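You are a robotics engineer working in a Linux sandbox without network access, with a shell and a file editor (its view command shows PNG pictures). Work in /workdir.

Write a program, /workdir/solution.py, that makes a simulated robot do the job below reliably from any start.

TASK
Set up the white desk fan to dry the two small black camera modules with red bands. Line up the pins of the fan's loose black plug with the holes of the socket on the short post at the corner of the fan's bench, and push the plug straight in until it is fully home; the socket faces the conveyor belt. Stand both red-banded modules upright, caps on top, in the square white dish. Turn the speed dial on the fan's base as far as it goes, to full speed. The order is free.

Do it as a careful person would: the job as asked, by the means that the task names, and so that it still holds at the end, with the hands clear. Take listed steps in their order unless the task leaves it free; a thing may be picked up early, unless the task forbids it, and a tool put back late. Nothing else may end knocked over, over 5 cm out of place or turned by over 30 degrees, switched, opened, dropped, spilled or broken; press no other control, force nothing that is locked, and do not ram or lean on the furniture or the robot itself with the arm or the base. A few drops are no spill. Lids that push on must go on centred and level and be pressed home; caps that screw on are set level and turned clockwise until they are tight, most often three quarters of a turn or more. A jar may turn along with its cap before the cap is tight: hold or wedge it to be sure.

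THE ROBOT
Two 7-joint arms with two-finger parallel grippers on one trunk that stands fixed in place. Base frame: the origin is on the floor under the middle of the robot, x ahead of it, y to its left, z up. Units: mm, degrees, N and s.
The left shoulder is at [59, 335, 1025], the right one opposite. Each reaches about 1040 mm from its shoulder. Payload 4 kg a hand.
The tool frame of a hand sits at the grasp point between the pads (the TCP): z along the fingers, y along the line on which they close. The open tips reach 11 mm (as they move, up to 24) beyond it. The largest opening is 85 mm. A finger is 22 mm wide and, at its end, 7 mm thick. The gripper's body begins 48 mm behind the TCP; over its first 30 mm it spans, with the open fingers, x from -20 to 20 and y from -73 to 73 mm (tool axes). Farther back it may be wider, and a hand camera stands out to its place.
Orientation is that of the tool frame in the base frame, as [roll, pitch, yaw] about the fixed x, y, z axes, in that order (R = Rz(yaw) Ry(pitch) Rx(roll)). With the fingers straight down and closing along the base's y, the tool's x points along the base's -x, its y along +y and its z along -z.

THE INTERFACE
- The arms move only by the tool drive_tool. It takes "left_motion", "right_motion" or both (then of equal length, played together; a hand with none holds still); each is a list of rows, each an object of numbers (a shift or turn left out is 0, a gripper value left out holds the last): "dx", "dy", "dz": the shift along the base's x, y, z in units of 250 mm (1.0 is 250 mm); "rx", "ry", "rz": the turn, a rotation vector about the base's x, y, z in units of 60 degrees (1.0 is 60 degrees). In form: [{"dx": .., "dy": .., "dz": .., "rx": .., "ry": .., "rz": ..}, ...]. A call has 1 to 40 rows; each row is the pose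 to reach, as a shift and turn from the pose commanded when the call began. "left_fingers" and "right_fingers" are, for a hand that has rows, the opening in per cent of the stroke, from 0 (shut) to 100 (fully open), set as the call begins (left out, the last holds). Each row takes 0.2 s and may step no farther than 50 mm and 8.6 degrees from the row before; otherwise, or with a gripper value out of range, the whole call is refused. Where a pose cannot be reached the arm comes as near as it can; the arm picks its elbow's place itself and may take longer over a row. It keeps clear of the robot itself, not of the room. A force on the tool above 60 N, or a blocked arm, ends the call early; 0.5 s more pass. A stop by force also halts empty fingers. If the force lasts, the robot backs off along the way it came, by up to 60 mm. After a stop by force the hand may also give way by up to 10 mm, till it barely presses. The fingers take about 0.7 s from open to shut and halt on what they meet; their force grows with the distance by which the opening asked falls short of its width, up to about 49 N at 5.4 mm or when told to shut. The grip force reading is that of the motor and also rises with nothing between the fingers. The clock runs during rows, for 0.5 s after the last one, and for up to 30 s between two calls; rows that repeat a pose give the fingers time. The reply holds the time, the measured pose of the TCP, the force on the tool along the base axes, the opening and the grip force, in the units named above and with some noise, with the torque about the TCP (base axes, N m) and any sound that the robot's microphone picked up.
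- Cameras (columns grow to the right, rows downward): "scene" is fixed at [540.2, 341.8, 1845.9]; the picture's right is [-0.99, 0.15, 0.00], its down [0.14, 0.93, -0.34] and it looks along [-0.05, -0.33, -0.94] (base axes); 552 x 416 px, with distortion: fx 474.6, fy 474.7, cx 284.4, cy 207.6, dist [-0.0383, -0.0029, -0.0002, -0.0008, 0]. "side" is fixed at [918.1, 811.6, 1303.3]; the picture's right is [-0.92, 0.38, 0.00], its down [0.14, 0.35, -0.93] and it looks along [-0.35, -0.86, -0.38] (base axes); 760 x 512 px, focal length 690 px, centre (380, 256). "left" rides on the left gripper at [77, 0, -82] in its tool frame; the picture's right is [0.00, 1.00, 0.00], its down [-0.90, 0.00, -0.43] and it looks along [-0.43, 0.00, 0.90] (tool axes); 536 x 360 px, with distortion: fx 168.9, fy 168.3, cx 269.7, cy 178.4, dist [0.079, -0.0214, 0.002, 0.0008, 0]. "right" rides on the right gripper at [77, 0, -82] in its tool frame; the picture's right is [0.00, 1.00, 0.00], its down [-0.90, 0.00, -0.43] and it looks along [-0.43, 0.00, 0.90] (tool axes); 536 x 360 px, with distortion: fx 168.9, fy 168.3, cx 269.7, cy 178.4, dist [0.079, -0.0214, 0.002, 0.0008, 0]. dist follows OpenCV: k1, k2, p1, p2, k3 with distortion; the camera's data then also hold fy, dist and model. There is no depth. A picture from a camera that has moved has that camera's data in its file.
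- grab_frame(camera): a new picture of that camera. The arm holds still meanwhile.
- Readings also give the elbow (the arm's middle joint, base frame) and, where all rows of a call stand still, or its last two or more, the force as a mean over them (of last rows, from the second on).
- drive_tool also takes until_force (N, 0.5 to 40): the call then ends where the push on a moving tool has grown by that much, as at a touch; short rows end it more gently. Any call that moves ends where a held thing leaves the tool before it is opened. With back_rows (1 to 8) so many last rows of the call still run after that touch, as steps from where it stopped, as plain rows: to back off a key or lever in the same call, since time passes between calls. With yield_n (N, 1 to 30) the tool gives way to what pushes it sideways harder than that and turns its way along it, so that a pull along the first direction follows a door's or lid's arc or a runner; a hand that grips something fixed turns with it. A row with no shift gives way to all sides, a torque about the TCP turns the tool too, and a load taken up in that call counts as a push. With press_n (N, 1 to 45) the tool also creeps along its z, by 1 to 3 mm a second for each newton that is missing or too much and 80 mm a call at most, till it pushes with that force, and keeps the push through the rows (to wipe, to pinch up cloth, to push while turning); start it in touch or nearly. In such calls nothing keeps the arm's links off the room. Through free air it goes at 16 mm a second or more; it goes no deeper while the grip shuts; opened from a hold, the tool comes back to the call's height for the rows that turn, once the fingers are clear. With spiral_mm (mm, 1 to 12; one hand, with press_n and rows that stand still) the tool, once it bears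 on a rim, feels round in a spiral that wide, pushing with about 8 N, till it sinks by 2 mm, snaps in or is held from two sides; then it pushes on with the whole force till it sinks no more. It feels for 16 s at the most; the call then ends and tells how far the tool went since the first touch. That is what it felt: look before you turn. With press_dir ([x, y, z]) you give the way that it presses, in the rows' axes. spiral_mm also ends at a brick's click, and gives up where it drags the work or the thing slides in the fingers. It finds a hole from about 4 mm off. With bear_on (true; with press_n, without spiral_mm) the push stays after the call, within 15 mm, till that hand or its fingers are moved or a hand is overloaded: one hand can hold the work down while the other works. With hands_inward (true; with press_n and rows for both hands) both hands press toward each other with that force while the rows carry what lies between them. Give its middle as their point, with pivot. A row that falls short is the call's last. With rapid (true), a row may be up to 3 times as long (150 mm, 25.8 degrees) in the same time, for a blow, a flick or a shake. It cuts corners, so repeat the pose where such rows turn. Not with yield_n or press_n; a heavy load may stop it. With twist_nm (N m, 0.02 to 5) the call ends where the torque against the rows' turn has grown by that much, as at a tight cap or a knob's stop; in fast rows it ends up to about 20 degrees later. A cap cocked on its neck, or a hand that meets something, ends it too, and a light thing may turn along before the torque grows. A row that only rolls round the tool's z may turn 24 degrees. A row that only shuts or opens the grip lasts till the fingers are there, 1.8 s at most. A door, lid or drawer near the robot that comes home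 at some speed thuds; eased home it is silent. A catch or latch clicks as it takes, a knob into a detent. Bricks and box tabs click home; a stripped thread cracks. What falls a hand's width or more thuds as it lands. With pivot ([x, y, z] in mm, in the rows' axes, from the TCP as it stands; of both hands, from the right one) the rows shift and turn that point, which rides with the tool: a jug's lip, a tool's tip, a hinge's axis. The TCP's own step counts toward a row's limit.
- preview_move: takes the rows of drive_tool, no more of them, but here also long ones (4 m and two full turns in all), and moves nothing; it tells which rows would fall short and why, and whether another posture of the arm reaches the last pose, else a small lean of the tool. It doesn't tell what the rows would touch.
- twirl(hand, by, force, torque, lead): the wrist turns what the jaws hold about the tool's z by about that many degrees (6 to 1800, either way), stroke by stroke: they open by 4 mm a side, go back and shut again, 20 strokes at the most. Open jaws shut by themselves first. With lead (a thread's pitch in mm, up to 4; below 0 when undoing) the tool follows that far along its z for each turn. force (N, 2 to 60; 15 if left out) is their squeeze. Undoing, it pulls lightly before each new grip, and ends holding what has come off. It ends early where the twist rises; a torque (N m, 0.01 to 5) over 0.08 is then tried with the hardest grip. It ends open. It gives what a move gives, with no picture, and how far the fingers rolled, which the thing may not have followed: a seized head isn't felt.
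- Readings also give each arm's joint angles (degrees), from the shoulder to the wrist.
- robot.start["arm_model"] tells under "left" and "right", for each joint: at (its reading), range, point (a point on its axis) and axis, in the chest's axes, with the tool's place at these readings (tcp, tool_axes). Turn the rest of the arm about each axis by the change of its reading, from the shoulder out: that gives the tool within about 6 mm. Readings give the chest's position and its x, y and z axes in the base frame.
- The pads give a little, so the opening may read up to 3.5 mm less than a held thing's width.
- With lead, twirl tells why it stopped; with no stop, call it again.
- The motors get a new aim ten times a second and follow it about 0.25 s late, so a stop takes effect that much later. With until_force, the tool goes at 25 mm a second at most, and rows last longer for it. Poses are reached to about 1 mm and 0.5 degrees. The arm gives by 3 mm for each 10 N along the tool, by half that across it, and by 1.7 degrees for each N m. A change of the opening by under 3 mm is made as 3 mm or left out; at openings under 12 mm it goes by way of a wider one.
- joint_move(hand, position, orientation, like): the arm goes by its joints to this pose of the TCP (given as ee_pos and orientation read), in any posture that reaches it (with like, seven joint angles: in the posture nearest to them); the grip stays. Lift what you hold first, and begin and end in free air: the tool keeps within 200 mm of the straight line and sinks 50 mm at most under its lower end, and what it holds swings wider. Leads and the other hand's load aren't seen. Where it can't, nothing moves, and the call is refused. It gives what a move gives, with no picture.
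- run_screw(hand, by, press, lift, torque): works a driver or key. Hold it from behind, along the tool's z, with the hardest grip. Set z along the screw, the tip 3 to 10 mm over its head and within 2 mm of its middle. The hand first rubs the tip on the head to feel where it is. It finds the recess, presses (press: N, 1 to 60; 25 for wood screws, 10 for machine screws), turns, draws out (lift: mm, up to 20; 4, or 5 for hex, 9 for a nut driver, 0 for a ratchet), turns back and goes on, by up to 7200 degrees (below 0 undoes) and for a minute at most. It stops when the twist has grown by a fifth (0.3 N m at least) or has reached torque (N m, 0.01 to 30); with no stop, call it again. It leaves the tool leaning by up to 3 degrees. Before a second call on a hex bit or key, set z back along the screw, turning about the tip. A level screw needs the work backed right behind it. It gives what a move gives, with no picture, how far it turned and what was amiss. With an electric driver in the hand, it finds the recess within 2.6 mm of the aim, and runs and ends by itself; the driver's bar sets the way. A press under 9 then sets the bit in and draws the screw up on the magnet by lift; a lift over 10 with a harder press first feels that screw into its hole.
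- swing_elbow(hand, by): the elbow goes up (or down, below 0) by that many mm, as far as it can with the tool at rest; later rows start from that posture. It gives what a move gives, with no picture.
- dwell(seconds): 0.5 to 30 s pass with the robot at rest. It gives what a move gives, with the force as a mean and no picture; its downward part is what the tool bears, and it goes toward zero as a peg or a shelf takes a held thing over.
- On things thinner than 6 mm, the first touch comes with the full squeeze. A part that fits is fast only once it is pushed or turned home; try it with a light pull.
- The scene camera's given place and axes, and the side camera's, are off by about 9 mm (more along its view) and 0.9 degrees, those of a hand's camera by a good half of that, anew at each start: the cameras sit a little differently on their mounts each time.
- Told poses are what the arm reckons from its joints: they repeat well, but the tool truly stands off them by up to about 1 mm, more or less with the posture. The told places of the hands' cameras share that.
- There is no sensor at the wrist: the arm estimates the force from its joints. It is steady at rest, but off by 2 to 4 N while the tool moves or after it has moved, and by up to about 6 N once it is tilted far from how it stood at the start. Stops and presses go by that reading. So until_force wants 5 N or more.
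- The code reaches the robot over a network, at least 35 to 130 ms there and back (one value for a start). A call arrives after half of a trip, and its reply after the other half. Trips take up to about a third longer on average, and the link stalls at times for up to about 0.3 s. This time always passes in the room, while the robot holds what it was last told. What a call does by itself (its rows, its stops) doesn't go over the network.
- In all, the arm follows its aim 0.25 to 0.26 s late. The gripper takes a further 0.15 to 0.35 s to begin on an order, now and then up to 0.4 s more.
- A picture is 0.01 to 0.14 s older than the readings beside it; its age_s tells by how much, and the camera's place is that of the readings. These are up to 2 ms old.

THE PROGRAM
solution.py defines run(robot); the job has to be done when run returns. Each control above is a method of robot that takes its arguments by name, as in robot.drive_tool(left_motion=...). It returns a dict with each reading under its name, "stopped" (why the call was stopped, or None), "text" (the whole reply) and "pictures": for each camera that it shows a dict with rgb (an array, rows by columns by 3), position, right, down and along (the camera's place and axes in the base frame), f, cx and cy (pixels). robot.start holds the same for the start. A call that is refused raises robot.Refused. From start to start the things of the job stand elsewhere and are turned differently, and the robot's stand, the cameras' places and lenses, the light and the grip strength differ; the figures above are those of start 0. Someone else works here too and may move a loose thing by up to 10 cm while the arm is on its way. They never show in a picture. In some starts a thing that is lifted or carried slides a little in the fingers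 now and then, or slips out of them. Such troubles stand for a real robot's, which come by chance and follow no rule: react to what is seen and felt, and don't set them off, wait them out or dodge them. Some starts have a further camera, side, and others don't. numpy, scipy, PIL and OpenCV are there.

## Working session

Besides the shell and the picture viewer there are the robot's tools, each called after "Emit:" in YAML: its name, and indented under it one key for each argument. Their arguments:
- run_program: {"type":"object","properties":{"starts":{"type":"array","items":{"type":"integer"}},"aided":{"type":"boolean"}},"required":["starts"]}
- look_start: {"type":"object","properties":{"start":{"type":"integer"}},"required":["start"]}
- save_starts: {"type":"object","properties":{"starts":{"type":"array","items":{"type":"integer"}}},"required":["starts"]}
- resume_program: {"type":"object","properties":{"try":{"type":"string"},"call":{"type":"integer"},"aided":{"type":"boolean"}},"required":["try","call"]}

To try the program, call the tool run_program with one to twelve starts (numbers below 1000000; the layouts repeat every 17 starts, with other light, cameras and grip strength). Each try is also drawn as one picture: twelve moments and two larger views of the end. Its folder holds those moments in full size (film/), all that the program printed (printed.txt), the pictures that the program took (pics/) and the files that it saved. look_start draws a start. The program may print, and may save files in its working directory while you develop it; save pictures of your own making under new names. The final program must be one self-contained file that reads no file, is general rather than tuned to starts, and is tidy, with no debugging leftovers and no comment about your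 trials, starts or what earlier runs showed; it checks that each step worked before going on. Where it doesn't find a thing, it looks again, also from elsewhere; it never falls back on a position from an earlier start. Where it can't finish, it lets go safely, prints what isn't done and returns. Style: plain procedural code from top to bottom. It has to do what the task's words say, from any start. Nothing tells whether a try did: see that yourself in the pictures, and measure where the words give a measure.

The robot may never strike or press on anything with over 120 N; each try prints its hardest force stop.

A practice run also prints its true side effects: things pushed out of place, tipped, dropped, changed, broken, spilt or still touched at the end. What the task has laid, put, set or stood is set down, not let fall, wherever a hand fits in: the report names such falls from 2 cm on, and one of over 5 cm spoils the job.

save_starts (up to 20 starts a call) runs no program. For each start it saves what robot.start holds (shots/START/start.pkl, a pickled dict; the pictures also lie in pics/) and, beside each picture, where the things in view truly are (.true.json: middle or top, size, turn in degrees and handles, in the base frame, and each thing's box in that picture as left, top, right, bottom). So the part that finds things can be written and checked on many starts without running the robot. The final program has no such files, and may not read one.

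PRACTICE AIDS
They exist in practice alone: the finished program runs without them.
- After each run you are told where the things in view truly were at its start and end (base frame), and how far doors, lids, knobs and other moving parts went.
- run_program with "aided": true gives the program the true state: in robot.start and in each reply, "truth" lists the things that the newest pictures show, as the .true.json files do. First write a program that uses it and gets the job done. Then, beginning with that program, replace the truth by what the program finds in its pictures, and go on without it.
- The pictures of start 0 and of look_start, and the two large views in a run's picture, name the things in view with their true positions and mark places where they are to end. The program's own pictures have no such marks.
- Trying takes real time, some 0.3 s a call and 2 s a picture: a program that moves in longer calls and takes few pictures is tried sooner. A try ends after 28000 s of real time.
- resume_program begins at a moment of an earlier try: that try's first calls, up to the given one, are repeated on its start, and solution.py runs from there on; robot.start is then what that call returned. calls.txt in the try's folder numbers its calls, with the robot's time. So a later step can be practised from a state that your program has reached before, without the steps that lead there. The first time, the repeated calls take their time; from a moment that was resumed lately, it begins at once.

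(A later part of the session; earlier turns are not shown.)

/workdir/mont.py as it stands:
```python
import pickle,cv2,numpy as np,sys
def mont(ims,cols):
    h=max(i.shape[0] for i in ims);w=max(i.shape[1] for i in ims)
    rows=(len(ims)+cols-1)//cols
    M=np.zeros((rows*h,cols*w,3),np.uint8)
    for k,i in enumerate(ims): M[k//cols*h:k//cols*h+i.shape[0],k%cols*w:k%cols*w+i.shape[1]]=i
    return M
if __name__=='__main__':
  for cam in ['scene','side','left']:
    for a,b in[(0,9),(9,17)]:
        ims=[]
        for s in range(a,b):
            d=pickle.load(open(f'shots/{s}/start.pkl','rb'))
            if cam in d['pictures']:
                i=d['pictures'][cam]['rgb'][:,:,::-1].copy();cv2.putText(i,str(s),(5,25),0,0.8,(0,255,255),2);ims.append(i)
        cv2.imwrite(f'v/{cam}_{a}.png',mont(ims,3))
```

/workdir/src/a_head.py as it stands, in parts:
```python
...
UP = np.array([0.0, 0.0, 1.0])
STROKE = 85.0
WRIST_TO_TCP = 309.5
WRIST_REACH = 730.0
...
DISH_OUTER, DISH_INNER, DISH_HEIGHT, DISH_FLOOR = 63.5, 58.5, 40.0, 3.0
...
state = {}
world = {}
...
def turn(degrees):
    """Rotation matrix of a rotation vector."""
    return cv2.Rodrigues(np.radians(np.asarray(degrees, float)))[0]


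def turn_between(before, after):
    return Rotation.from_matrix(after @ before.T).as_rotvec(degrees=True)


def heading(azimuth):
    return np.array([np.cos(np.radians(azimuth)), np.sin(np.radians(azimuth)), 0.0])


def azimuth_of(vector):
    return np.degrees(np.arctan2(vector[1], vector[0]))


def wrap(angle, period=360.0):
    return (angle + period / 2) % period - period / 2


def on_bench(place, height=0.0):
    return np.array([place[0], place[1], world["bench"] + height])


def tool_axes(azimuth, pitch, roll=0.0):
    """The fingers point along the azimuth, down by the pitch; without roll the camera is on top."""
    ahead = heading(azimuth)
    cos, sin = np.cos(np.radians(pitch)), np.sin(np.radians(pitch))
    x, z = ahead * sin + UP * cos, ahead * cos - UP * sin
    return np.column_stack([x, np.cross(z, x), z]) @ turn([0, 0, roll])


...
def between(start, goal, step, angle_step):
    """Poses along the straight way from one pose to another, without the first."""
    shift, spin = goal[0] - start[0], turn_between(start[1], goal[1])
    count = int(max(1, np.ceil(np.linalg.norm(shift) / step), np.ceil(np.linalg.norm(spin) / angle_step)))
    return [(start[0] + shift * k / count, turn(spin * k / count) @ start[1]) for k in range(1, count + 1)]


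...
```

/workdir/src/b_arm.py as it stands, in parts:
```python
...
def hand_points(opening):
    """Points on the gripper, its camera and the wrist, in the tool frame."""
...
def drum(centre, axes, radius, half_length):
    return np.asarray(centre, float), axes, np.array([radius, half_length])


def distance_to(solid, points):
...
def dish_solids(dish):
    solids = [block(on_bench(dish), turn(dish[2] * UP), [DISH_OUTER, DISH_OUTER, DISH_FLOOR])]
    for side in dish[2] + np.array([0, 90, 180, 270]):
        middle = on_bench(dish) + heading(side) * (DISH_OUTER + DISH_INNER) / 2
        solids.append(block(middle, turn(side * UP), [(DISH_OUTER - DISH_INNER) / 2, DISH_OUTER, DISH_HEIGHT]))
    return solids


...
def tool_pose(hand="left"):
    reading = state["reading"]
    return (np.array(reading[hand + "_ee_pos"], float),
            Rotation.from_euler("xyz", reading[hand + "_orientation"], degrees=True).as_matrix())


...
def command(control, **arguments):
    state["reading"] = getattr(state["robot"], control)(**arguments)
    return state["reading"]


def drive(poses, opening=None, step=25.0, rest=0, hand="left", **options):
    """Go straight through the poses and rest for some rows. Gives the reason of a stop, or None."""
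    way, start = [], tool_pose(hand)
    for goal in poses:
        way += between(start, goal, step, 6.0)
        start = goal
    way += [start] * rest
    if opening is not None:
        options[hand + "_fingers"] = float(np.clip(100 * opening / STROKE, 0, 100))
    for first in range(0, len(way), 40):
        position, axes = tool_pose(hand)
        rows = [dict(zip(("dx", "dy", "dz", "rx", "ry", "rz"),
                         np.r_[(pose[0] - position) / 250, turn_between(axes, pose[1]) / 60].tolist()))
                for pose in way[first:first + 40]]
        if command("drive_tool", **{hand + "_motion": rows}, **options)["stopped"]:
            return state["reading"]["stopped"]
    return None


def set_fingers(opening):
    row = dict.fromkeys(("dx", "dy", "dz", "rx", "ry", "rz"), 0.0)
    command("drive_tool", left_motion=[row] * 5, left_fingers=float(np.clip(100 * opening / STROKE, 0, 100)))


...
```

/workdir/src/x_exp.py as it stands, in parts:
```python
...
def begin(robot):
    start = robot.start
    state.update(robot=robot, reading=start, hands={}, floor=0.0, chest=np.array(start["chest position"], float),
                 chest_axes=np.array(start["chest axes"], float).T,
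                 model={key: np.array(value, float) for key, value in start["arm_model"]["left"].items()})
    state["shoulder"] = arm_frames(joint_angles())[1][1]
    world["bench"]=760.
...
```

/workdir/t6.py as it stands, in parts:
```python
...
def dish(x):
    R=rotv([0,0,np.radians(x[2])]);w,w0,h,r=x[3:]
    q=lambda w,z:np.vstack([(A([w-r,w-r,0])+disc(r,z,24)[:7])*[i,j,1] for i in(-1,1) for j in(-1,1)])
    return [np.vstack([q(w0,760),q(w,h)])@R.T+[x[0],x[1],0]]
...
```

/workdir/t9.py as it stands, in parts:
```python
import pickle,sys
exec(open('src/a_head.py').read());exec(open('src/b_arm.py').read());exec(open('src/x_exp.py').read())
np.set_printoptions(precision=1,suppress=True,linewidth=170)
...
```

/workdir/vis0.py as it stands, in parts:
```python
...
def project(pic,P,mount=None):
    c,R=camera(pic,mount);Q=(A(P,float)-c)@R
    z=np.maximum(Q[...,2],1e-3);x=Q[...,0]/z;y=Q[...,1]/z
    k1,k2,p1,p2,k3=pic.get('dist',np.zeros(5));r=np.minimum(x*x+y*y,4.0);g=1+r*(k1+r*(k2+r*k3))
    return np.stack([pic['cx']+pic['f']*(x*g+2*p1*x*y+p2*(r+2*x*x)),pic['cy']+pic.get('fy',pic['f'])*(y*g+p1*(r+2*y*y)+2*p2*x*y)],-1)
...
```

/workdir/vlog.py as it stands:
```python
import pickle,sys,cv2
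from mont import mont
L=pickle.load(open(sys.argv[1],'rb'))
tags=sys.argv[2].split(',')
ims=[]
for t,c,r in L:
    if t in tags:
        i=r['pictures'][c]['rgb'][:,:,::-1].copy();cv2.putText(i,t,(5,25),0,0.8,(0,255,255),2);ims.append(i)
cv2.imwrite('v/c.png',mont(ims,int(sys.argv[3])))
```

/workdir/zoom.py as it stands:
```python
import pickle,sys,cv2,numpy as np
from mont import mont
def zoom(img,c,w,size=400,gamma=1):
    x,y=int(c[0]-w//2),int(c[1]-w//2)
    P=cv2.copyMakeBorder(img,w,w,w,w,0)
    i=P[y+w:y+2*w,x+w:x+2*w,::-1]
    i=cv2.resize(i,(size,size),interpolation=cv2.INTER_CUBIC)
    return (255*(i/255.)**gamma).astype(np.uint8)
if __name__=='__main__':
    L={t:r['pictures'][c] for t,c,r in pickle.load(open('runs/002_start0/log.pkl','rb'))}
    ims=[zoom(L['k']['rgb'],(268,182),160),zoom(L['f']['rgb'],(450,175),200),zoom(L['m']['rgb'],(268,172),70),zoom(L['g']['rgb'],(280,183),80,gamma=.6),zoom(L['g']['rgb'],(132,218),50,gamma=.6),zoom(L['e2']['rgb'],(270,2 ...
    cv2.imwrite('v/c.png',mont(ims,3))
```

```bash
cd /workdir && sed -E "s/'handles': \[\[[^]]*\]\],?//g; s/'moves': 'turns', //; s/'shut_open': \[0.0, 120.0\]//; s/'size': \[[^]]*\],//; s/'name': 'desk fan( speed dial)?', //g" runs/007_start0/printed.txt; python vlog.py runs/007_start0/log.pkl a,b,bs,t0,c,d 2
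```

```text
[-24.73390315  80.6134099  -43.21272174  84.07757668 -68.84544236
  45.28777354 152.20062229] 6.91645634622979 6.91645634622979
above 8.2 [667.3, 42.1, 850.2] F [-0.4, -0.4, -0.3] M [-0.04, -0.03, 0.14] w 85.1 0.1 q [-25, 81, -44, 84, -68, 45, 152] 
at 12.1 [700.4, -82.4, 816.5] F [0.9, 0.4, -1.8] M [-0.25, 0.09, -0.2] w 44.0 0.2 q [-11, 88, -48, 71, -72, 39, 152] 
    [{'centre': [705.0, -98.0, 807.0],  'axis': [0.0, 0.0, -1.0], 'pivot': [705.0, -98.0, 796.0], 'now': 0.0, }] [{'centre': [639.0, -122.0, 959.0],  'yaw': 110.0, 'tilt': 0, 'foot_top_z': [760.0, 1159.0], }]
shut 14.3 [700.9, -82.1, 816.5] F [1.0, -0.1, -1.9] M [-0.27, 0.02, -0.15] w 30.7 24.3 q [-11, 88, -48, 71, -72, 39, 152] 
turn 80 15.5 [702.2, -81.6, 816.6] F [0.2, 1.4, -0.9] M [-0.27, 0.2, 0.04] w 30.7 24.1 q [-8, 88, -43, 64, -65, 46, 142] 
turn 75 16.7 [703.5, -81.3, 816.7] F [-0.6, 3.4, -0.4] M [-0.04, 0.36, 0.28] w 30.7 24.6 q [-5, 88, -39, 56, -60, 54, 134] 
turn 70 17.9 [704.9, -81.1, 816.5] F [0.3, 4.3, -0.8] M [0.03, 0.48, 0.08] w 30.7 23.7 q [-2, 90, -36, 45, -56, 63, 127] 
turn 65 19.1 [706.5, -81.3, 816.5] F [-0.9, 6.0, -0.8] M [-0.04, 0.25, 0.38] w 30.7 24.0 q [1, 93, -34, 33, -52, 72, 120] 
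turn 60 20.5 [707.9, -81.5, 816.5] F [0.5, 6.6, -1.2] M [0.2, 0.21, 0.26] w 30.7 24.0 q [6, 100, -33, 12, -50, 85, 110] 
    [{'centre': [705.0, -98.0, 807.0],  'axis': [0.0, 0.0, -1.0], 'pivot': [705.0, -98.0, 796.0], 'now': 25.5, }] [{'centre': [639.0, -122.0, 959.0],  'yaw': 110.0, 'tilt': 0, 'foot_top_z': [760.0, 1159.0], }]
    [{'centre': [705.0, -98.0, 807.0],  'axis': [0.0, 0.0, -1.0], 'pivot': [705.0, -98.0, 796.0], 'now': 25.5, }] [{'centre': [639.0, -122.0, 959.0],  'yaw': 110.0, 'tilt': 0, 'foot_top_z': [760.0, 1159.0], }]
back 25.2 [699.4, -86.6, 817.7] F [-0.2, -1.1, -1.1] M [-0.21, -0.03, 0.03] w 42.5 0.0 q [-11, 90, -49, 71, -71, 38, 153] 
shut 27.2 [701.7, -85.6, 817.9] F [1.5, -0.7, -1.1] M [-0.25, -0.08, 0.25] w 31.4 23.9 q [-11, 90, -50, 71, -71, 37, 154] 
turn 80 28.4 [702.7, -85.1, 818.2] F [5.9, -5.5, -1.0] M [-0.33, 0.0, 0.23] w 31.1 24.0 q [-7, 88, -42, 63, -66, 47, 142] 
turn 75 29.6 [703.4, -84.0, 818.3] F [7.0, -8.1, 0.0] M [-0.24, 0.12, 0.14] w 31.1 23.7 q [-5, 88, -38, 56, -61, 55, 134] 
turn 70 30.8 [704.2, -83.1, 818.1] F [6.8, -9.6, 1.6] M [-0.16, 0.1, 0.09] w 31.1 23.4 q [-2, 90, -36, 46, -57, 63, 127] 
turn 65 32.0 [705.0, -82.5, 818.0] F [5.0, -8.7, 3.5] M [-0.22, 0.22, 0.15] w 31.1 23.4 q [1, 93, -34, 34, -53, 72, 120] 
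turn 60 33.5 [706.3, -82.6, 817.8] F [0.6, -6.9, 5.6] M [-0.24, 0.16, 0.14] w 31.1 23.8 q [6, 100, -32, 12, -51, 86, 110] 
    [{'centre': [704.0, -95.0, 807.0],  'axis': [0.0, 0.0, -1.0], 'pivot': [704.0, -95.0, 796.0], 'now': 52.0, }] [{'centre': [638.0, -120.0, 959.0],  'yaw': 111.0, 'tilt': 0, 'foot_top_z': [760.0, 1159.0], }]
    [{'centre': [704.0, -95.0, 807.0],  'axis': [0.0, 0.0, -1.0], 'pivot': [704.0, -95.0, 796.0], 'now': 60.4, }] [{'centre': [638.0, -120.0, 959.0],  'yaw': 111.0, 'tilt': 0, 'foot_top_z': [760.0, 1159.0], }]
back 38.6 [700.8, -77.8, 809.4] F [1.0, -1.3, -1.8] M [-0.26, 0.06, -0.11] w 42.2 0.1 q [-11, 89, -48, 70, -70, 39, 152] 
shut 40.6 [699.8, -78.4, 809.3] F [-1.2, -1.5, -1.5] M [-0.23, 0.09, -0.17] w 31.4 28.6 q [-11, 89, -47, 70, -70, 39, 151] 
turn 80 41.8 [701.6, -78.5, 809.7] F [-4.3, 3.4, -7.3] M [-0.23, 0.1, -0.09] w 31.4 28.3 q [-8, 88, -43, 64, -65, 45, 142] 
turn 75 43.0 [704.7, -85.7, 820.0] F [-2.1, 0.4, -14.4] M [-0.1, -0.39, 0.05] w 31.1 28.3 q [-5, 88, -40, 55, -59, 54, 134] 
turn 70 44.2 [705.7, -81.4, 818.2] F [0.5, 0.5, -11.3] M [-0.06, -0.09, 0.2] w 31.1 27.6 q [-3, 90, -37, 46, -55, 63, 126] 
turn 65 45.4 [706.8, -81.4, 819.0] F [2.6, 0.7, -9.7] M [-0.14, 0.16, 0.05] w 31.1 28.1 q [1, 94, -35, 33, -52, 73, 119] 
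turn 60 46.8 [708.3, -80.8, 818.3] F [3.7, 1.7, -7.4] M [0.08, 0.34, 0.34] w 31.1 28.1 q [6, 99, -34, 14, -50, 84, 110] 
    [{'centre': [704.0, -98.0, 815.0],  'axis': [0.06, 0.02, -1.0], 'pivot': [705.0, -98.0, 804.0], 'now': 83.1, }] [{'centre': [629.0, -123.0, 962.0],  'yaw': 109.0, 'tilt': 4, 'foot_top_z': [756.0, 1169.0], }]
    [{'centre': [707.0, -97.0, 807.0],  'axis': [0.0, 0.0, -1.0], 'pivot': [707.0, -97.0, 796.0], 'now': 83.3, }] [{'centre': [641.0, -120.0, 959.0],  'yaw': 110.0, 'tilt': 0, 'foot_top_z': [760.0, 1159.0], }]
back 51.2 [699.0, -84.3, 815.3] F [-0.1, -0.6, -1.2] M [-0.27, -0.01, -0.12] w 42.2 0.0 q [-11, 89, -49, 70, -69, 38, 151] 
shut 53.4 [703.1, -82.2, 815.4] F [2.5, -0.5, -1.9] M [-0.37, -0.13, 0.38] w 30.3 19.3 q [-11, 90, -50, 70, -70, 37, 152] 
turn 80 54.6 [704.3, -81.4, 815.3] F [7.0, -1.2, -2.2] M [-0.19, 0.02, 0.44] w 30.3 19.4 q [-8, 89, -44, 63, -63, 46, 141] 
turn 75 55.8 [704.1, -80.5, 815.6] F [7.4, 0.4, -1.9] M [-0.02, 0.04, 0.33] w 30.3 18.5 q [-6, 89, -41, 56, -58, 53, 134] 
turn 70 57.0 [704.7, -80.0, 815.7] F [6.7, 4.4, -2.5] M [0.11, 0.02, 0.25] w 30.3 19.0 q [-3, 90, -38, 46, -54, 62, 126] 
turn 65 58.2 [704.7, -83.2, 816.3] F [5.5, 4.5, -3.5] M [0.1, -0.01, 0.19] w 30.3 19.2 q [1, 94, -36, 33, -51, 72, 119] 
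turn 60 59.6 [705.8, -83.2, 816.0] F [5.4, 5.0, -5.4] M [0.08, 0.06, 0.03] w 30.3 19.0 q [6, 100, -34, 12, -49, 85, 109] 
    [{'centre': [703.0, -98.0, 808.0],  'axis': [0.0, 0.0, -1.0], 'pivot': [703.0, -98.0, 796.0], 'now': 108.1, }] [{'centre': [636.0, -122.0, 960.0],  'yaw': 110.0, 'tilt': 0, 'foot_top_z': [760.0, 1160.0], }]
    [{'centre': [703.0, -98.0, 807.0],  'axis': [0.0, 0.0, -1.0], 'pivot': [703.0, -98.0, 796.0], 'now': 108.1, }] [{'centre': [637.0, -122.0, 959.0],  'yaw': 110.0, 'tilt': 0, 'foot_top_z': [760.0, 1159.0], }]
back 64.3 [697.2, -87.6, 821.3] F [0.7, 0.8, -1.8] M [-0.34, 0.0, -0.14] w 42.2 0.1 q [-11, 90, -51, 71, -68, 37, 151] 
shut 66.3 [700.1, -86.1, 821.5] F [3.2, -1.0, -2.0] M [-0.43, -0.07, 0.17] w 29.6 19.4 q [-11, 90, -51, 70, -68, 37, 151] 
turn 80 67.5 [700.9, -85.9, 821.5] F [4.3, -4.3, 2.5] M [-0.51, -0.05, -0.04] w 29.6 17.9 q [-9, 89, -46, 64, -63, 44, 142] 
turn 75 68.7 [702.4, -85.7, 821.7] F [0.6, -8.5, 9.3] M [-0.41, 0.01, 0.11] w 29.6 17.9 q [-6, 89, -42, 55, -57, 54, 132] 
turn 70 69.9 [703.1, -85.2, 821.3] F [-0.8, -11.2, 14.0] M [-0.4, -0.03, 0.19] w 29.6 18.9 q [-3, 91, -39, 47, -54, 62, 127]  heard: click
turn 65 71.1 [704.4, -84.5, 820.8] F [-6.5, -11.3, 20.3] M [-0.33, 0.0, 0.43] w 30.0 20.3 q [0, 93, -37, 34, -50, 71, 120] 
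turn 60 73.2 [706.2, -83.8, 819.7] F [-8.9, -11.8, 23.9] M [-0.68, 0.19, -0.02] w 30.3 17.8 q [8, 102, -35, 5, -48, 88, 107] 
    [{'centre': [703.0, -98.0, 807.0],  'axis': [0.0, 0.0, -1.0], 'pivot': [703.0, -98.0, 796.0], 'now': 120.0, }] [{'centre': [637.0, -121.0, 959.0],  'yaw': 110.0, 'tilt': 0, 'foot_top_z': [760.0, 1159.0], }]
    [{'centre': [703.0, -98.0, 807.0],  'axis': [0.0, 0.0, -1.0], 'pivot': [703.0, -98.0, 796.0], 'now': 120.0, }] [{'centre': [637.0, -121.0, 959.0],  'yaw': 110.0, 'tilt': 0, 'foot_top_z': [760.0, 1159.0], }]
back 78.6 [703.2, -74.6, 809.4] F [-1.1, -4.8, 15.9] M [-0.37, -0.26, -0.4] w 42.5 3.6 q [-12, 90, -51, 70, -66, 36, 149] 
shut 80.8 [697.2, -74.3, 809.5] F [-10.9, 1.2, 18.0] M [-0.32, -0.25, -0.69] w 30.3 19.3 q [-12, 90, -51, 71, -66, 36, 149] 
turn 80 82.0 [702.1, -75.7, 810.0] F [-18.8, 11.4, 11.5] M [-0.28, 0.07, -0.34] w 30.3 20.5 q [-9, 89, -46, 64, -60, 44, 139] 
turn 75 83.7 [707.9, -79.8, 809.8] F [-9.2, 10.7, 3.4] M [-0.16, 0.3, -0.11] w 30.7 23.3 q [-6, 90, -43, 55, -56, 52, 133] 
turn 70 85.5 [710.5, -82.3, 810.3] F [1.8, 3.8, -7.3] M [-0.32, 0.17, 0.11] w 30.7 22.8 q [-3, 91, -40, 45, -52, 61, 126] 
turn 65 86.9 [708.3, -81.2, 816.6] F [6.9, 0.8, -6.8] M [0.07, 0.0, 0.26] w 30.0 18.8 q [0, 94, -38, 34, -49, 71, 120] 
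turn 60 88.8 [707.1, -82.8, 817.1] F [7.5, 2.5, -7.6] M [-0.04, 0.08, 0.06] w 29.2 18.2 q [6, 100, -37, 13, -47, 84, 110] 
    [{'centre': [702.0, -109.0, 814.0],  'axis': [0.05, 0.01, -1.0], 'pivot': [702.0, -109.0, 802.0], 'now': 119.9, }] [{'centre': [626.0, -128.0, 962.0],  'yaw': 104.0, 'tilt': 3, 'foot_top_z': [756.0, 1167.0], }]
    [{'centre': [704.0, -108.0, 807.0],  'axis': [0.0, 0.0, -1.0], 'pivot': [704.0, -108.0, 796.0], 'now': 119.9, }] [{'centre': [636.0, -126.0, 959.0],  'yaw': 104.0, 'tilt': 0, 'foot_top_z': [760.0, 1159.0], }]
back 93.8 [697.4, -87.2, 821.8] F [-0.7, -0.8, -0.6] M [-0.06, 0.03, 0.03] w 42.5 0.1 q [-12, 91, -53, 70, -65, 36, 150] 
    [{'centre': [704.0, -108.0, 807.0],  'axis': [0.0, 0.0, -1.0], 'pivot': [704.0, -108.0, 796.0], 'now': 119.9, }] [{'centre': [636.0, -126.0, 959.0],  'yaw': 104.0, 'tilt': 0, 'foot_top_z': [760.0, 1159.0], }]
```

View /workdir/v/c.png

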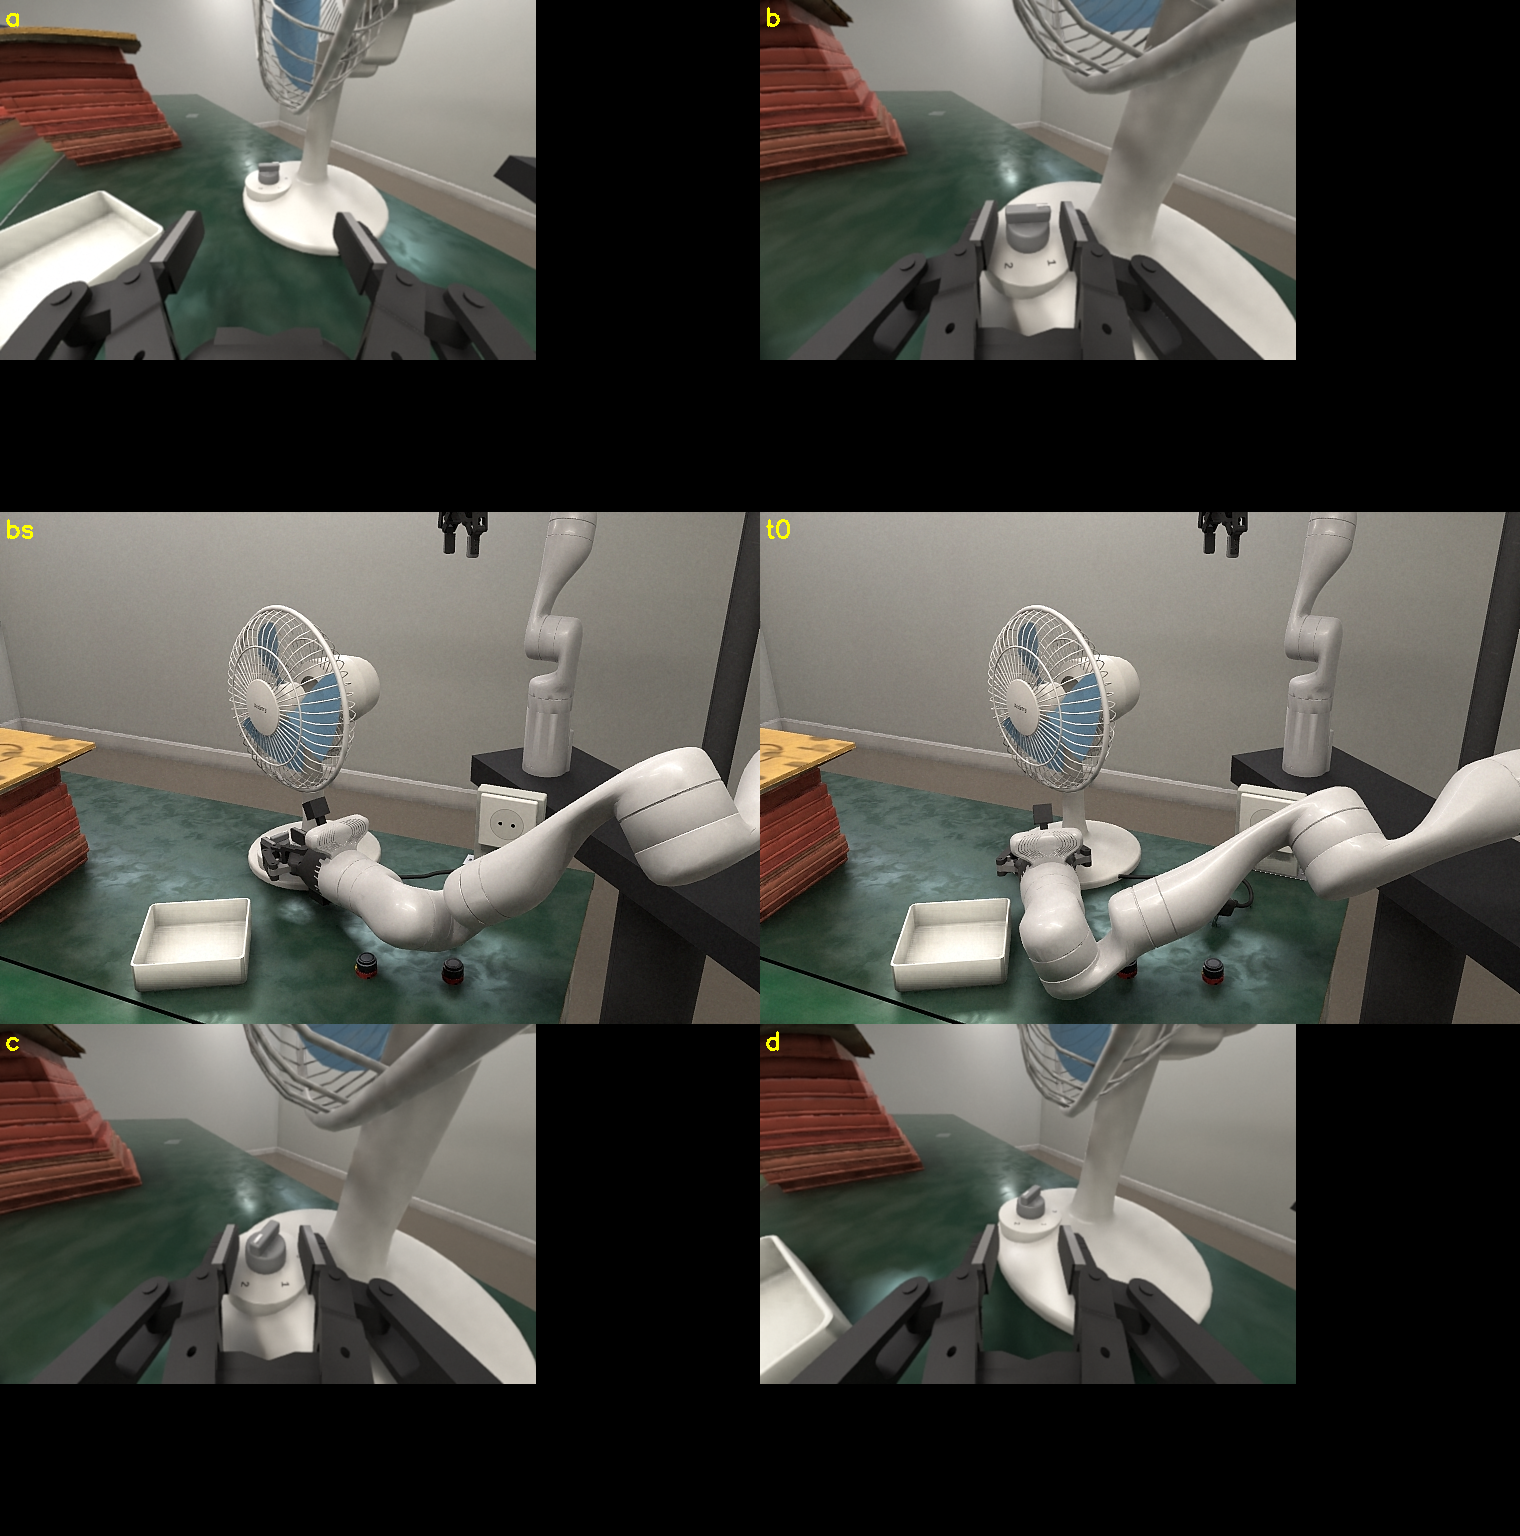

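```bash
cd /workdir && python - <<'E'
import json,glob
for s in (13,):
    seen={}
    for f in glob.glob(f'shots/{s}/pics/*.true.json'):
        T=json.load(open(f));T=T if isinstance(T,list) else T['things']
        for t in T: seen[(t['name'],tuple(t.get('centre',t.get('top',[]))))]=t
    for t in seen.values(): print({k:v for k,v in t.items() if k not in('box',)})
E
python - <<'E'
import pickle,cv2,numpy as np,sys
sys.path.insert(0,'/workdir')
from zoom import *
L={t:r['pictures'][c] for t,c,r in pickle.load(open('/workdir/runs/004_start0/log.pkl','rb'))}
print(L.keys())
cv2.imwrite('/workdir/v/c.png',mont([zoom(L[k]['rgb'],(268,205),130,gamma=.6) for k in L if k[0]=='m'],3))
E
```

```text
{'name': 'desk fan plug', 'centre': [487.0, 166.0, 781.0], 'size': [36.0, 40.0, 43.0], 'yaw': 70.0, 'tilt': 0, 'foot_top_z': [760.0, 803.0]}
{'name': 'socket', 'centre': [387.0, 34.0, 845.0], 'size': [84.0, 84.0, 22.0], 'yaw': 135.0, 'tilt': 90, 'foot_top_z': [803.0, 887.0]}
{'name': 'red-banded reject module', 'centre': [672.0, 177.0, 770.0], 'size': [25.0, 25.0, 20.0], 'yaw': 135.0, 'tilt': 0, 'foot_top_z': [760.0, 780.0]}
{'name': 'weighing dish', 'top': [999.0, -39.0, 763.0], 'size': [118.0, 118.0], 'yaw': 121.0}
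{'name': 'red-banded reject module', 'centre': [580.0, 226.0, 770.0], 'size': [25.0, 25.0, 20.0], 'yaw': 135.0, 'tilt': 0, 'foot_top_z': [760.0, 780.0]}
{'name': 'desk fan speed dial', 'centre': [705.0, -98.0, 807.0], 'handles': [[705.0, -98.0, 806.0]], 'moves': 'turns', 'axis': [0.0, 0.0, -1.0], 'pivot': [705.0, -98.0, 796.0], 'now': 0.0, 'shut_open': [0.0, 120.0]}
{'name': 'desk fan vanes', 'centre': [678.0, -108.0, 1025.0], 'moves': 'turns', 'axis': [-0.94, -0.34, 0.0], 'pivot': [653.0, -117.0, 1025.0], 'now': -0.0, 'shut_open': [0.0, 180.0]}
{'name': 'desk fan', 'centre': [639.0, -122.0, 959.0], 'size': [268.0, 220.0, 399.0], 'yaw': 110.0, 'tilt': 0, 'foot_top_z': [760.0, 1159.0], 'handles': [[643.0, -120.0, 897.0]]}
{'name': 'round cap', 'centre': [580.0, 226.0, 777.0], 'size': [24.0, 24.0, 11.0], 'yaw': 135.0, 'tilt': 0, 'foot_top_z': [771.0, 782.0]}
{'name': 'desk fan cord', 'centre': [547.0, 73.0, 788.0], 'corners': [[587.0, -17.0, 767.0], [607.0, -21.0, 771.0], [549.0, 147.0, 808.0], [516.0, 156.0, 793.0]], 'top_z': 819.0}
dict_keys(['p0', 'p1', 'p2', 'p3', 'p4', 'p5', 'd0', 'd1', 'k0', 'k1', 'k1s', 'k2', 'm0', 'm1', 'm2', 'm2s', 'm3', 'm4', 'm4s', 'm5'])
```

View /workdir/v/c.png

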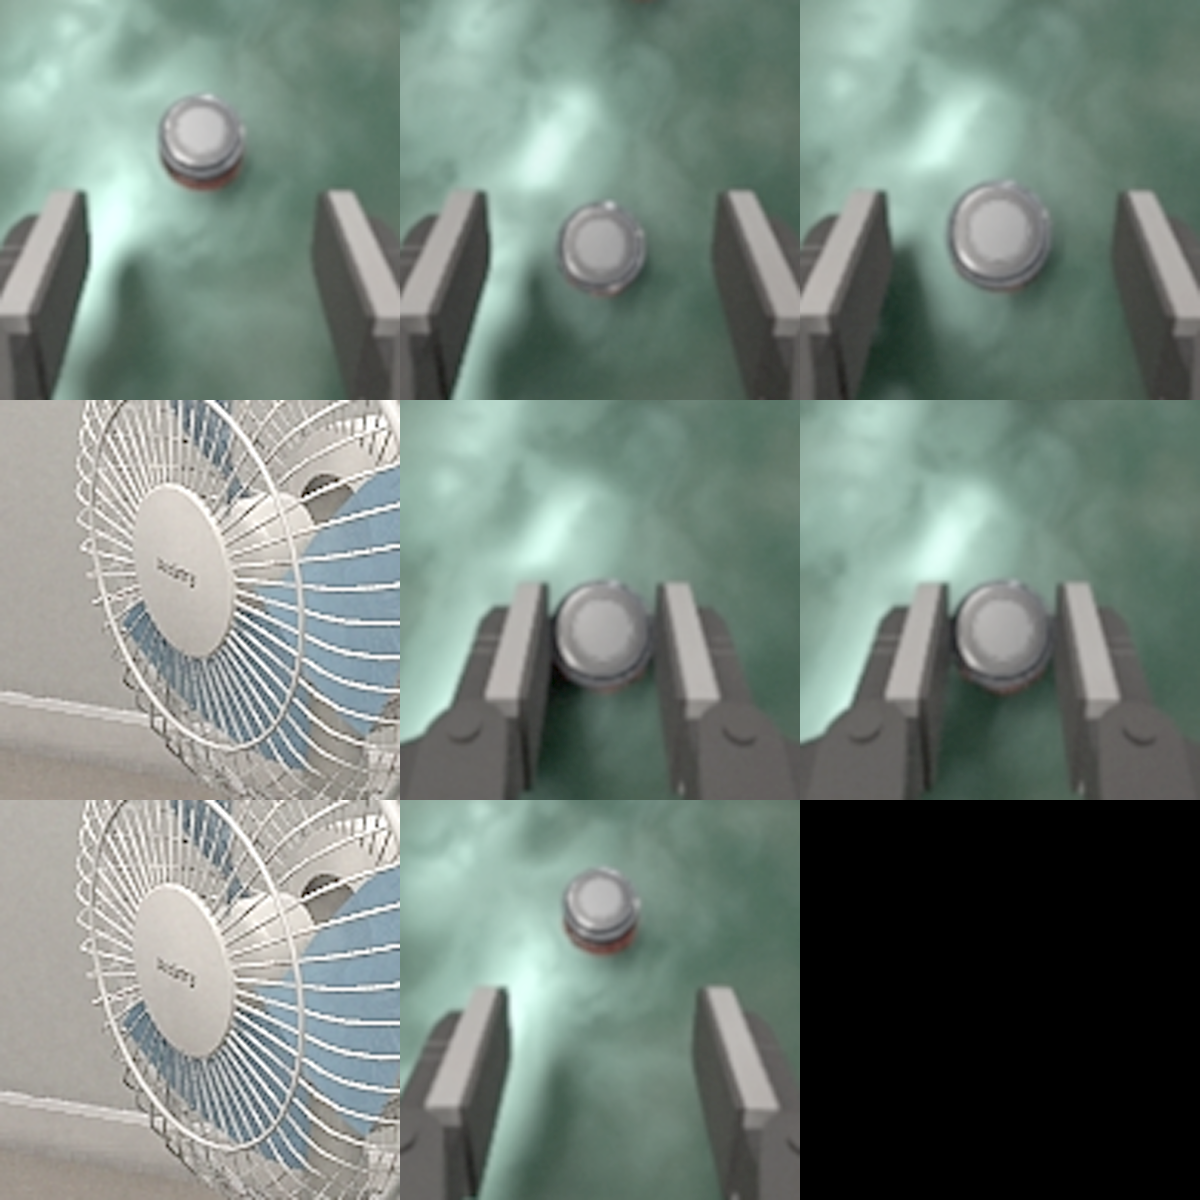

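```bash
cd /workdir && python - <<'E'
s=open('src/b_arm.py').read()
a=s.index('def drive(');b=s.index('def set_fingers')
s=s[:a]+'''def drive(poses, opening=None, step=25.0, rest=0, hand="left", loaded=False, **options):
    """Go straight through the poses and rest for some rows. Gives the reason of a stop, or None.

    Rows count from the last aim. The measured pose stands for it, except while the hand is loaded.
    """
    aim = state["aim"] if loaded else tool_pose(hand)
    way = [pose for start, goal in zip([aim] + poses, poses) for pose in between(start, goal, step, 6.0)]
    way += [([aim] + poses)[-1]] * rest
    if opening is not None:
        options[hand + "_fingers"] = float(np.clip(100 * opening / STROKE, 0, 100))
    for first in range(0, len(way), 40):
        rows = [dict(zip(("dx", "dy", "dz", "rx", "ry", "rz"),
                         np.r_[(pose[0] - aim[0]) / 250, turn_between(aim[1], pose[1]) / 60].tolist()))
                for pose in way[first:first + 40]]
        stop = command("drive_tool", **{hand + "_motion": rows}, **options)["stopped"]
        aim = state["aim"] = tool_pose(hand) if stop else way[first:first + 40][-1]
        if stop:
            return stop
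    return None


'''+s[b:]
open('src/b_arm.py','w').write(s)
E
cat >> src/x_exp.py <<'E'
def world_truth(T):
    def get(n): return [t for t in T if t['name']==n]
    s=np.array(get('socket')[0]['centre']);n=heading(45)
    d=s[:2]+[318,-132]
    di=[t for t in get('weighing dish') if 'top' in t][0];p=get('desk fan plug')[0]
    P=Rotation.from_euler('ZXY',[p['yaw'],p['tilt'],0],degrees=True).as_matrix()
    world.update(fan=d-65.5*heading(20)[:2],dial=d,fan_azimuth=20.,socket=(s+n*12,np.column_stack([np.cross(UP,n),UP,n])),dish=np.array([*di['top'][:2],di['yaw']]),
      plug=(np.array(p['centre'])+9.5*P[:,2],P),modules=[(np.r_[s[:2]+o,771.],np.eye(3)) for o in([285,143],[193,192])])
E
cat > off.py <<'E'
import pickle,sys,json,glob,time
for f in ['a_head','b_arm','x_exp']: exec(open(f'src/{f}.py').read())
np.set_printoptions(precision=1,suppress=True,linewidth=170)
def load(s):
    class R: start=pickle.load(open(f'shots/{s}/start.pkl','rb'))
    world.clear();begin(R);T=[]
    for f in sorted(glob.glob(f'shots/{s}/pics/*.true.json')):
        t=json.load(open(f));T+=t if isinstance(t,list) else t['things']
    world_truth(T);return T
E
cat > t10.py <<'E'
exec(open('off.py').read())
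def module_grasp(foot,az,pitch,h):
    R=tool_axes(az,pitch);return foot+h*UP-R@[-11,0,24.2],R
def plan(dish,h,op=33):
    walls=dish_solids(dish)[1:];C=[]
    g=np.arange(-40,41,5.);spots=on_bench(dish,DISH_FLOOR)+np.array([(x,y,0) for x in g for y in g])@turn(dish[2]*UP).T
    rad=azimuth_of(on_bench(dish)-state['shoulder'])
    for pitch in range(25,80,5):
        for az in rad+np.array([-24,-16,-8,0,8,16,24]):
            o,R=module_grasp(np.zeros(3),az,pitch,h);H=hand_points(op)@R.T+o;H=H[H[:,2]<48]
            ok=np.linalg.norm(spots+o-WRIST_TO_TCP*R[:,2]-state['shoulder'],axis=1)<WRIST_REACH
            if not ok.any():continue
            S=spots[ok];G=np.min([distance_to(w,S[:,None]+H).min(1) for w in walls],0)
            C+=[(min(gg,10),pitch,az,s,H[H[:,2]<30]) for gg,s in zip(G,S) if gg>0]
    if not C:return None
    S=np.array([c[3] for c in C]);G=np.array([c[0] for c in C]);best=(-1,)
    for c in sorted(C,key=lambda c:(-c[0],-c[1])):
        if c[0]<=best[0]:break
        U,inv=np.unique(S,axis=0,return_inverse=True)
        g2=np.minimum(distance_to(drum([0,0,11],np.eye(3),13,11),(c[3]-U)[:,None]+c[4]).min(1),np.linalg.norm(U-c[3],axis=1)-26)[inv]
        sc=np.minimum(np.minimum(G,g2),c[0]);i=sc.argmax()
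        if sc[i]>best[0]:best=(sc[i],C[i][1],c[1],round(C[i][2]-rad),round(c[2]-rad),S[i]-on_bench(dish),c[3]-on_bench(dish))
    return best
for s in range(17):
    load(s);d=world['dish'];v=d[:2]-state['shoulder'][:2];D=np.linalg.norm(v)
    if D<900: continue
    print(s,round(D),round(wrap(d[2]-azimuth_of(v),90)))
    for h in(4,9,14):
        print('   h',h,[(k,(lambda b:b and np.round(b[:3],0).tolist())(plan(d-np.r_[v/D*k,0],h))) for k in(0,20,40)])
E
time python t10.py
```

```text
4 912 -36
   h 4 [(0, [7.0, 50.0, 45.0]), (20, [9.0, 50.0, 55.0]), (40, [10.0, 60.0, 55.0])]
   h 9 [(0, [9.0, 45.0, 50.0]), (20, [10.0, 45.0, 55.0]), (40, [10.0, 45.0, 60.0])]
   h 14 [(0, [10.0, 40.0, 55.0]), (20, [10.0, 40.0, 60.0]), (40, [10.0, 40.0, 65.0])]
6 955 -1
   h 4 [(0, [4.0, 40.0, 50.0]), (20, [7.0, 45.0, 50.0]), (40, [8.0, 55.0, 50.0])]
   h 9 [(0, [7.0, 40.0, 50.0]), (20, [9.0, 50.0, 45.0]), (40, [10.0, 45.0, 55.0])]
   h 14 [(0, [10.0, 50.0, 40.0]), (20, [10.0, 40.0, 55.0]), (40, [10.0, 40.0, 55.0])]
7 990 -44
   h 4 [(0, None), (20, [0.0, 45.0, 35.0]), (40, [1.0, 45.0, 35.0])]
   h 9 [(0, [-1]), (20, [1.0, 35.0, 35.0]), (40, [3.0, 50.0, 40.0])]
   h 14 [(0, [0.0, 30.0, 40.0]), (20, [5.0, 45.0, 35.0]), (40, [5.0, 45.0, 40.0])]
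10 935 -40
   h 4 [(0, [3.0, 40.0, 45.0]), (20, [4.0, 40.0, 45.0]), (40, [7.0, 55.0, 50.0])]
   h 9 [(0, [5.0, 40.0, 45.0]), (20, [8.0, 50.0, 45.0]), (40, [10.0, 45.0, 55.0])]
   h 14 [(0, [8.0, 50.0, 40.0]), (20, [10.0, 40.0, 55.0]), (40, [10.0, 40.0, 60.0])]
13 1011 -37
   h 4 [(0, None), (20, None), (40, [0.0, 35.0, 40.0])]
   h 9 [(0, None), (20, None), (40, [1.0, 40.0, 35.0])]
   h 14 [(0, None), (20, [2.0, 30.0, 40.0]), (40, [5.0, 35.0, 45.0])]
16 925 -32
   h 4 [(0, [6.0, 50.0, 45.0]), (20, [7.0, 45.0, 55.0]), (40, [9.0, 50.0, 55.0])]
   h 9 [(0, [8.0, 45.0, 45.0]), (20, [10.0, 45.0, 55.0]), (40, [10.0, 45.0, 60.0])]
   h 14 [(0, [10.0, 40.0, 55.0]), (20, [10.0, 45.0, 55.0]), (40, [10.0, 45.0, 60.0])]
real	1m38.032s
user	1m17.169s
sys	0m20.823s
```

```bash
cd /workdir && cat > t11.py <<'E'
from vis1 import *
M=A([-0.45,0.69,5.8,-0.45,0.52,-0.56])
L={t:r for t,c,r in pickle.load(open('runs/007_start0/log.pkl','rb'))}
def pin(y,z,r,hx):
    a=np.arange(12)*np.pi/6;return np.vstack([np.c_[np.full(12,s*hx),y+r*np.cos(a),z+r*np.sin(a)] for s in(-1,1)])
def box(x,y,z): return A([[i,j,k] for i in x for j in y for k in z],float)
def parts(w):
    a=np.arcsin((w/2-5.7)/57.5);tip=57.5*np.cos(a)-33;h=w/2
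    d=np.radians(40.05)-a-np.radians(6.8);e=(30.6+31.7*np.cos(d),-83.5+31.7*np.sin(d))
    P=[box((-11,11),(h,h+7.5),(tip-37.5,tip)),np.vstack([box((-7,7),(h+7,h+13),(tip-19,)),pin(h+7.5,tip-44.5,5,13.5),pin(h+25.5,tip-51,5,13.5)]),
       np.vstack([pin(h+7.5,tip-44.5,5,19.5),pin(13.2,-77.5,5,19.5)]),np.vstack([pin(h+25.5,tip-51,5,13.5),pin(*e,5,13.5)])]
    return P+[p*[1,-1,1] for p in P]
ims=[]
for tag,cam,rd,crop in[('b','left','b',(130,180,280)),('a','left','a',(0,180,280)),('t0','side','t0',(225,280,120)),('bs','side','bs',(250,280,120))]:
    r=L[tag];pic=r['pictures'][cam];p,R=pose(r['rd']);w=r['rd']['left_width']
    x,y,W=crop;s=700/W
    i=cv2.resize(cv2.copyMakeBorder(pic['rgb'],0,200,0,200,0)[y:y+int(W*.7),x:x+W,::-1],None,fx=s,fy=s,interpolation=cv2.INTER_CUBIC);i=(255*(i/255.)**.55).astype(np.uint8);i0=i.copy()
    for C,col in zip(parts(w),[(0,0,255),(0,255,0),(255,0,0),(0,255,255)]*2):
        uv=(project(pic,C@R.T+p,M if cam=='left' else None)-[x,y]+.5)*s-.5
        cv2.polylines(i,[np.round(cv2.convexHull(uv.astype(np.float32))).astype(np.int32)],True,col,1,cv2.LINE_AA)
    ims+=[i if cam=='left' else i0]
cv2.imwrite('v/c.png',mont(ims,2))
E
python t11.py
```

```text
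(no output)
```

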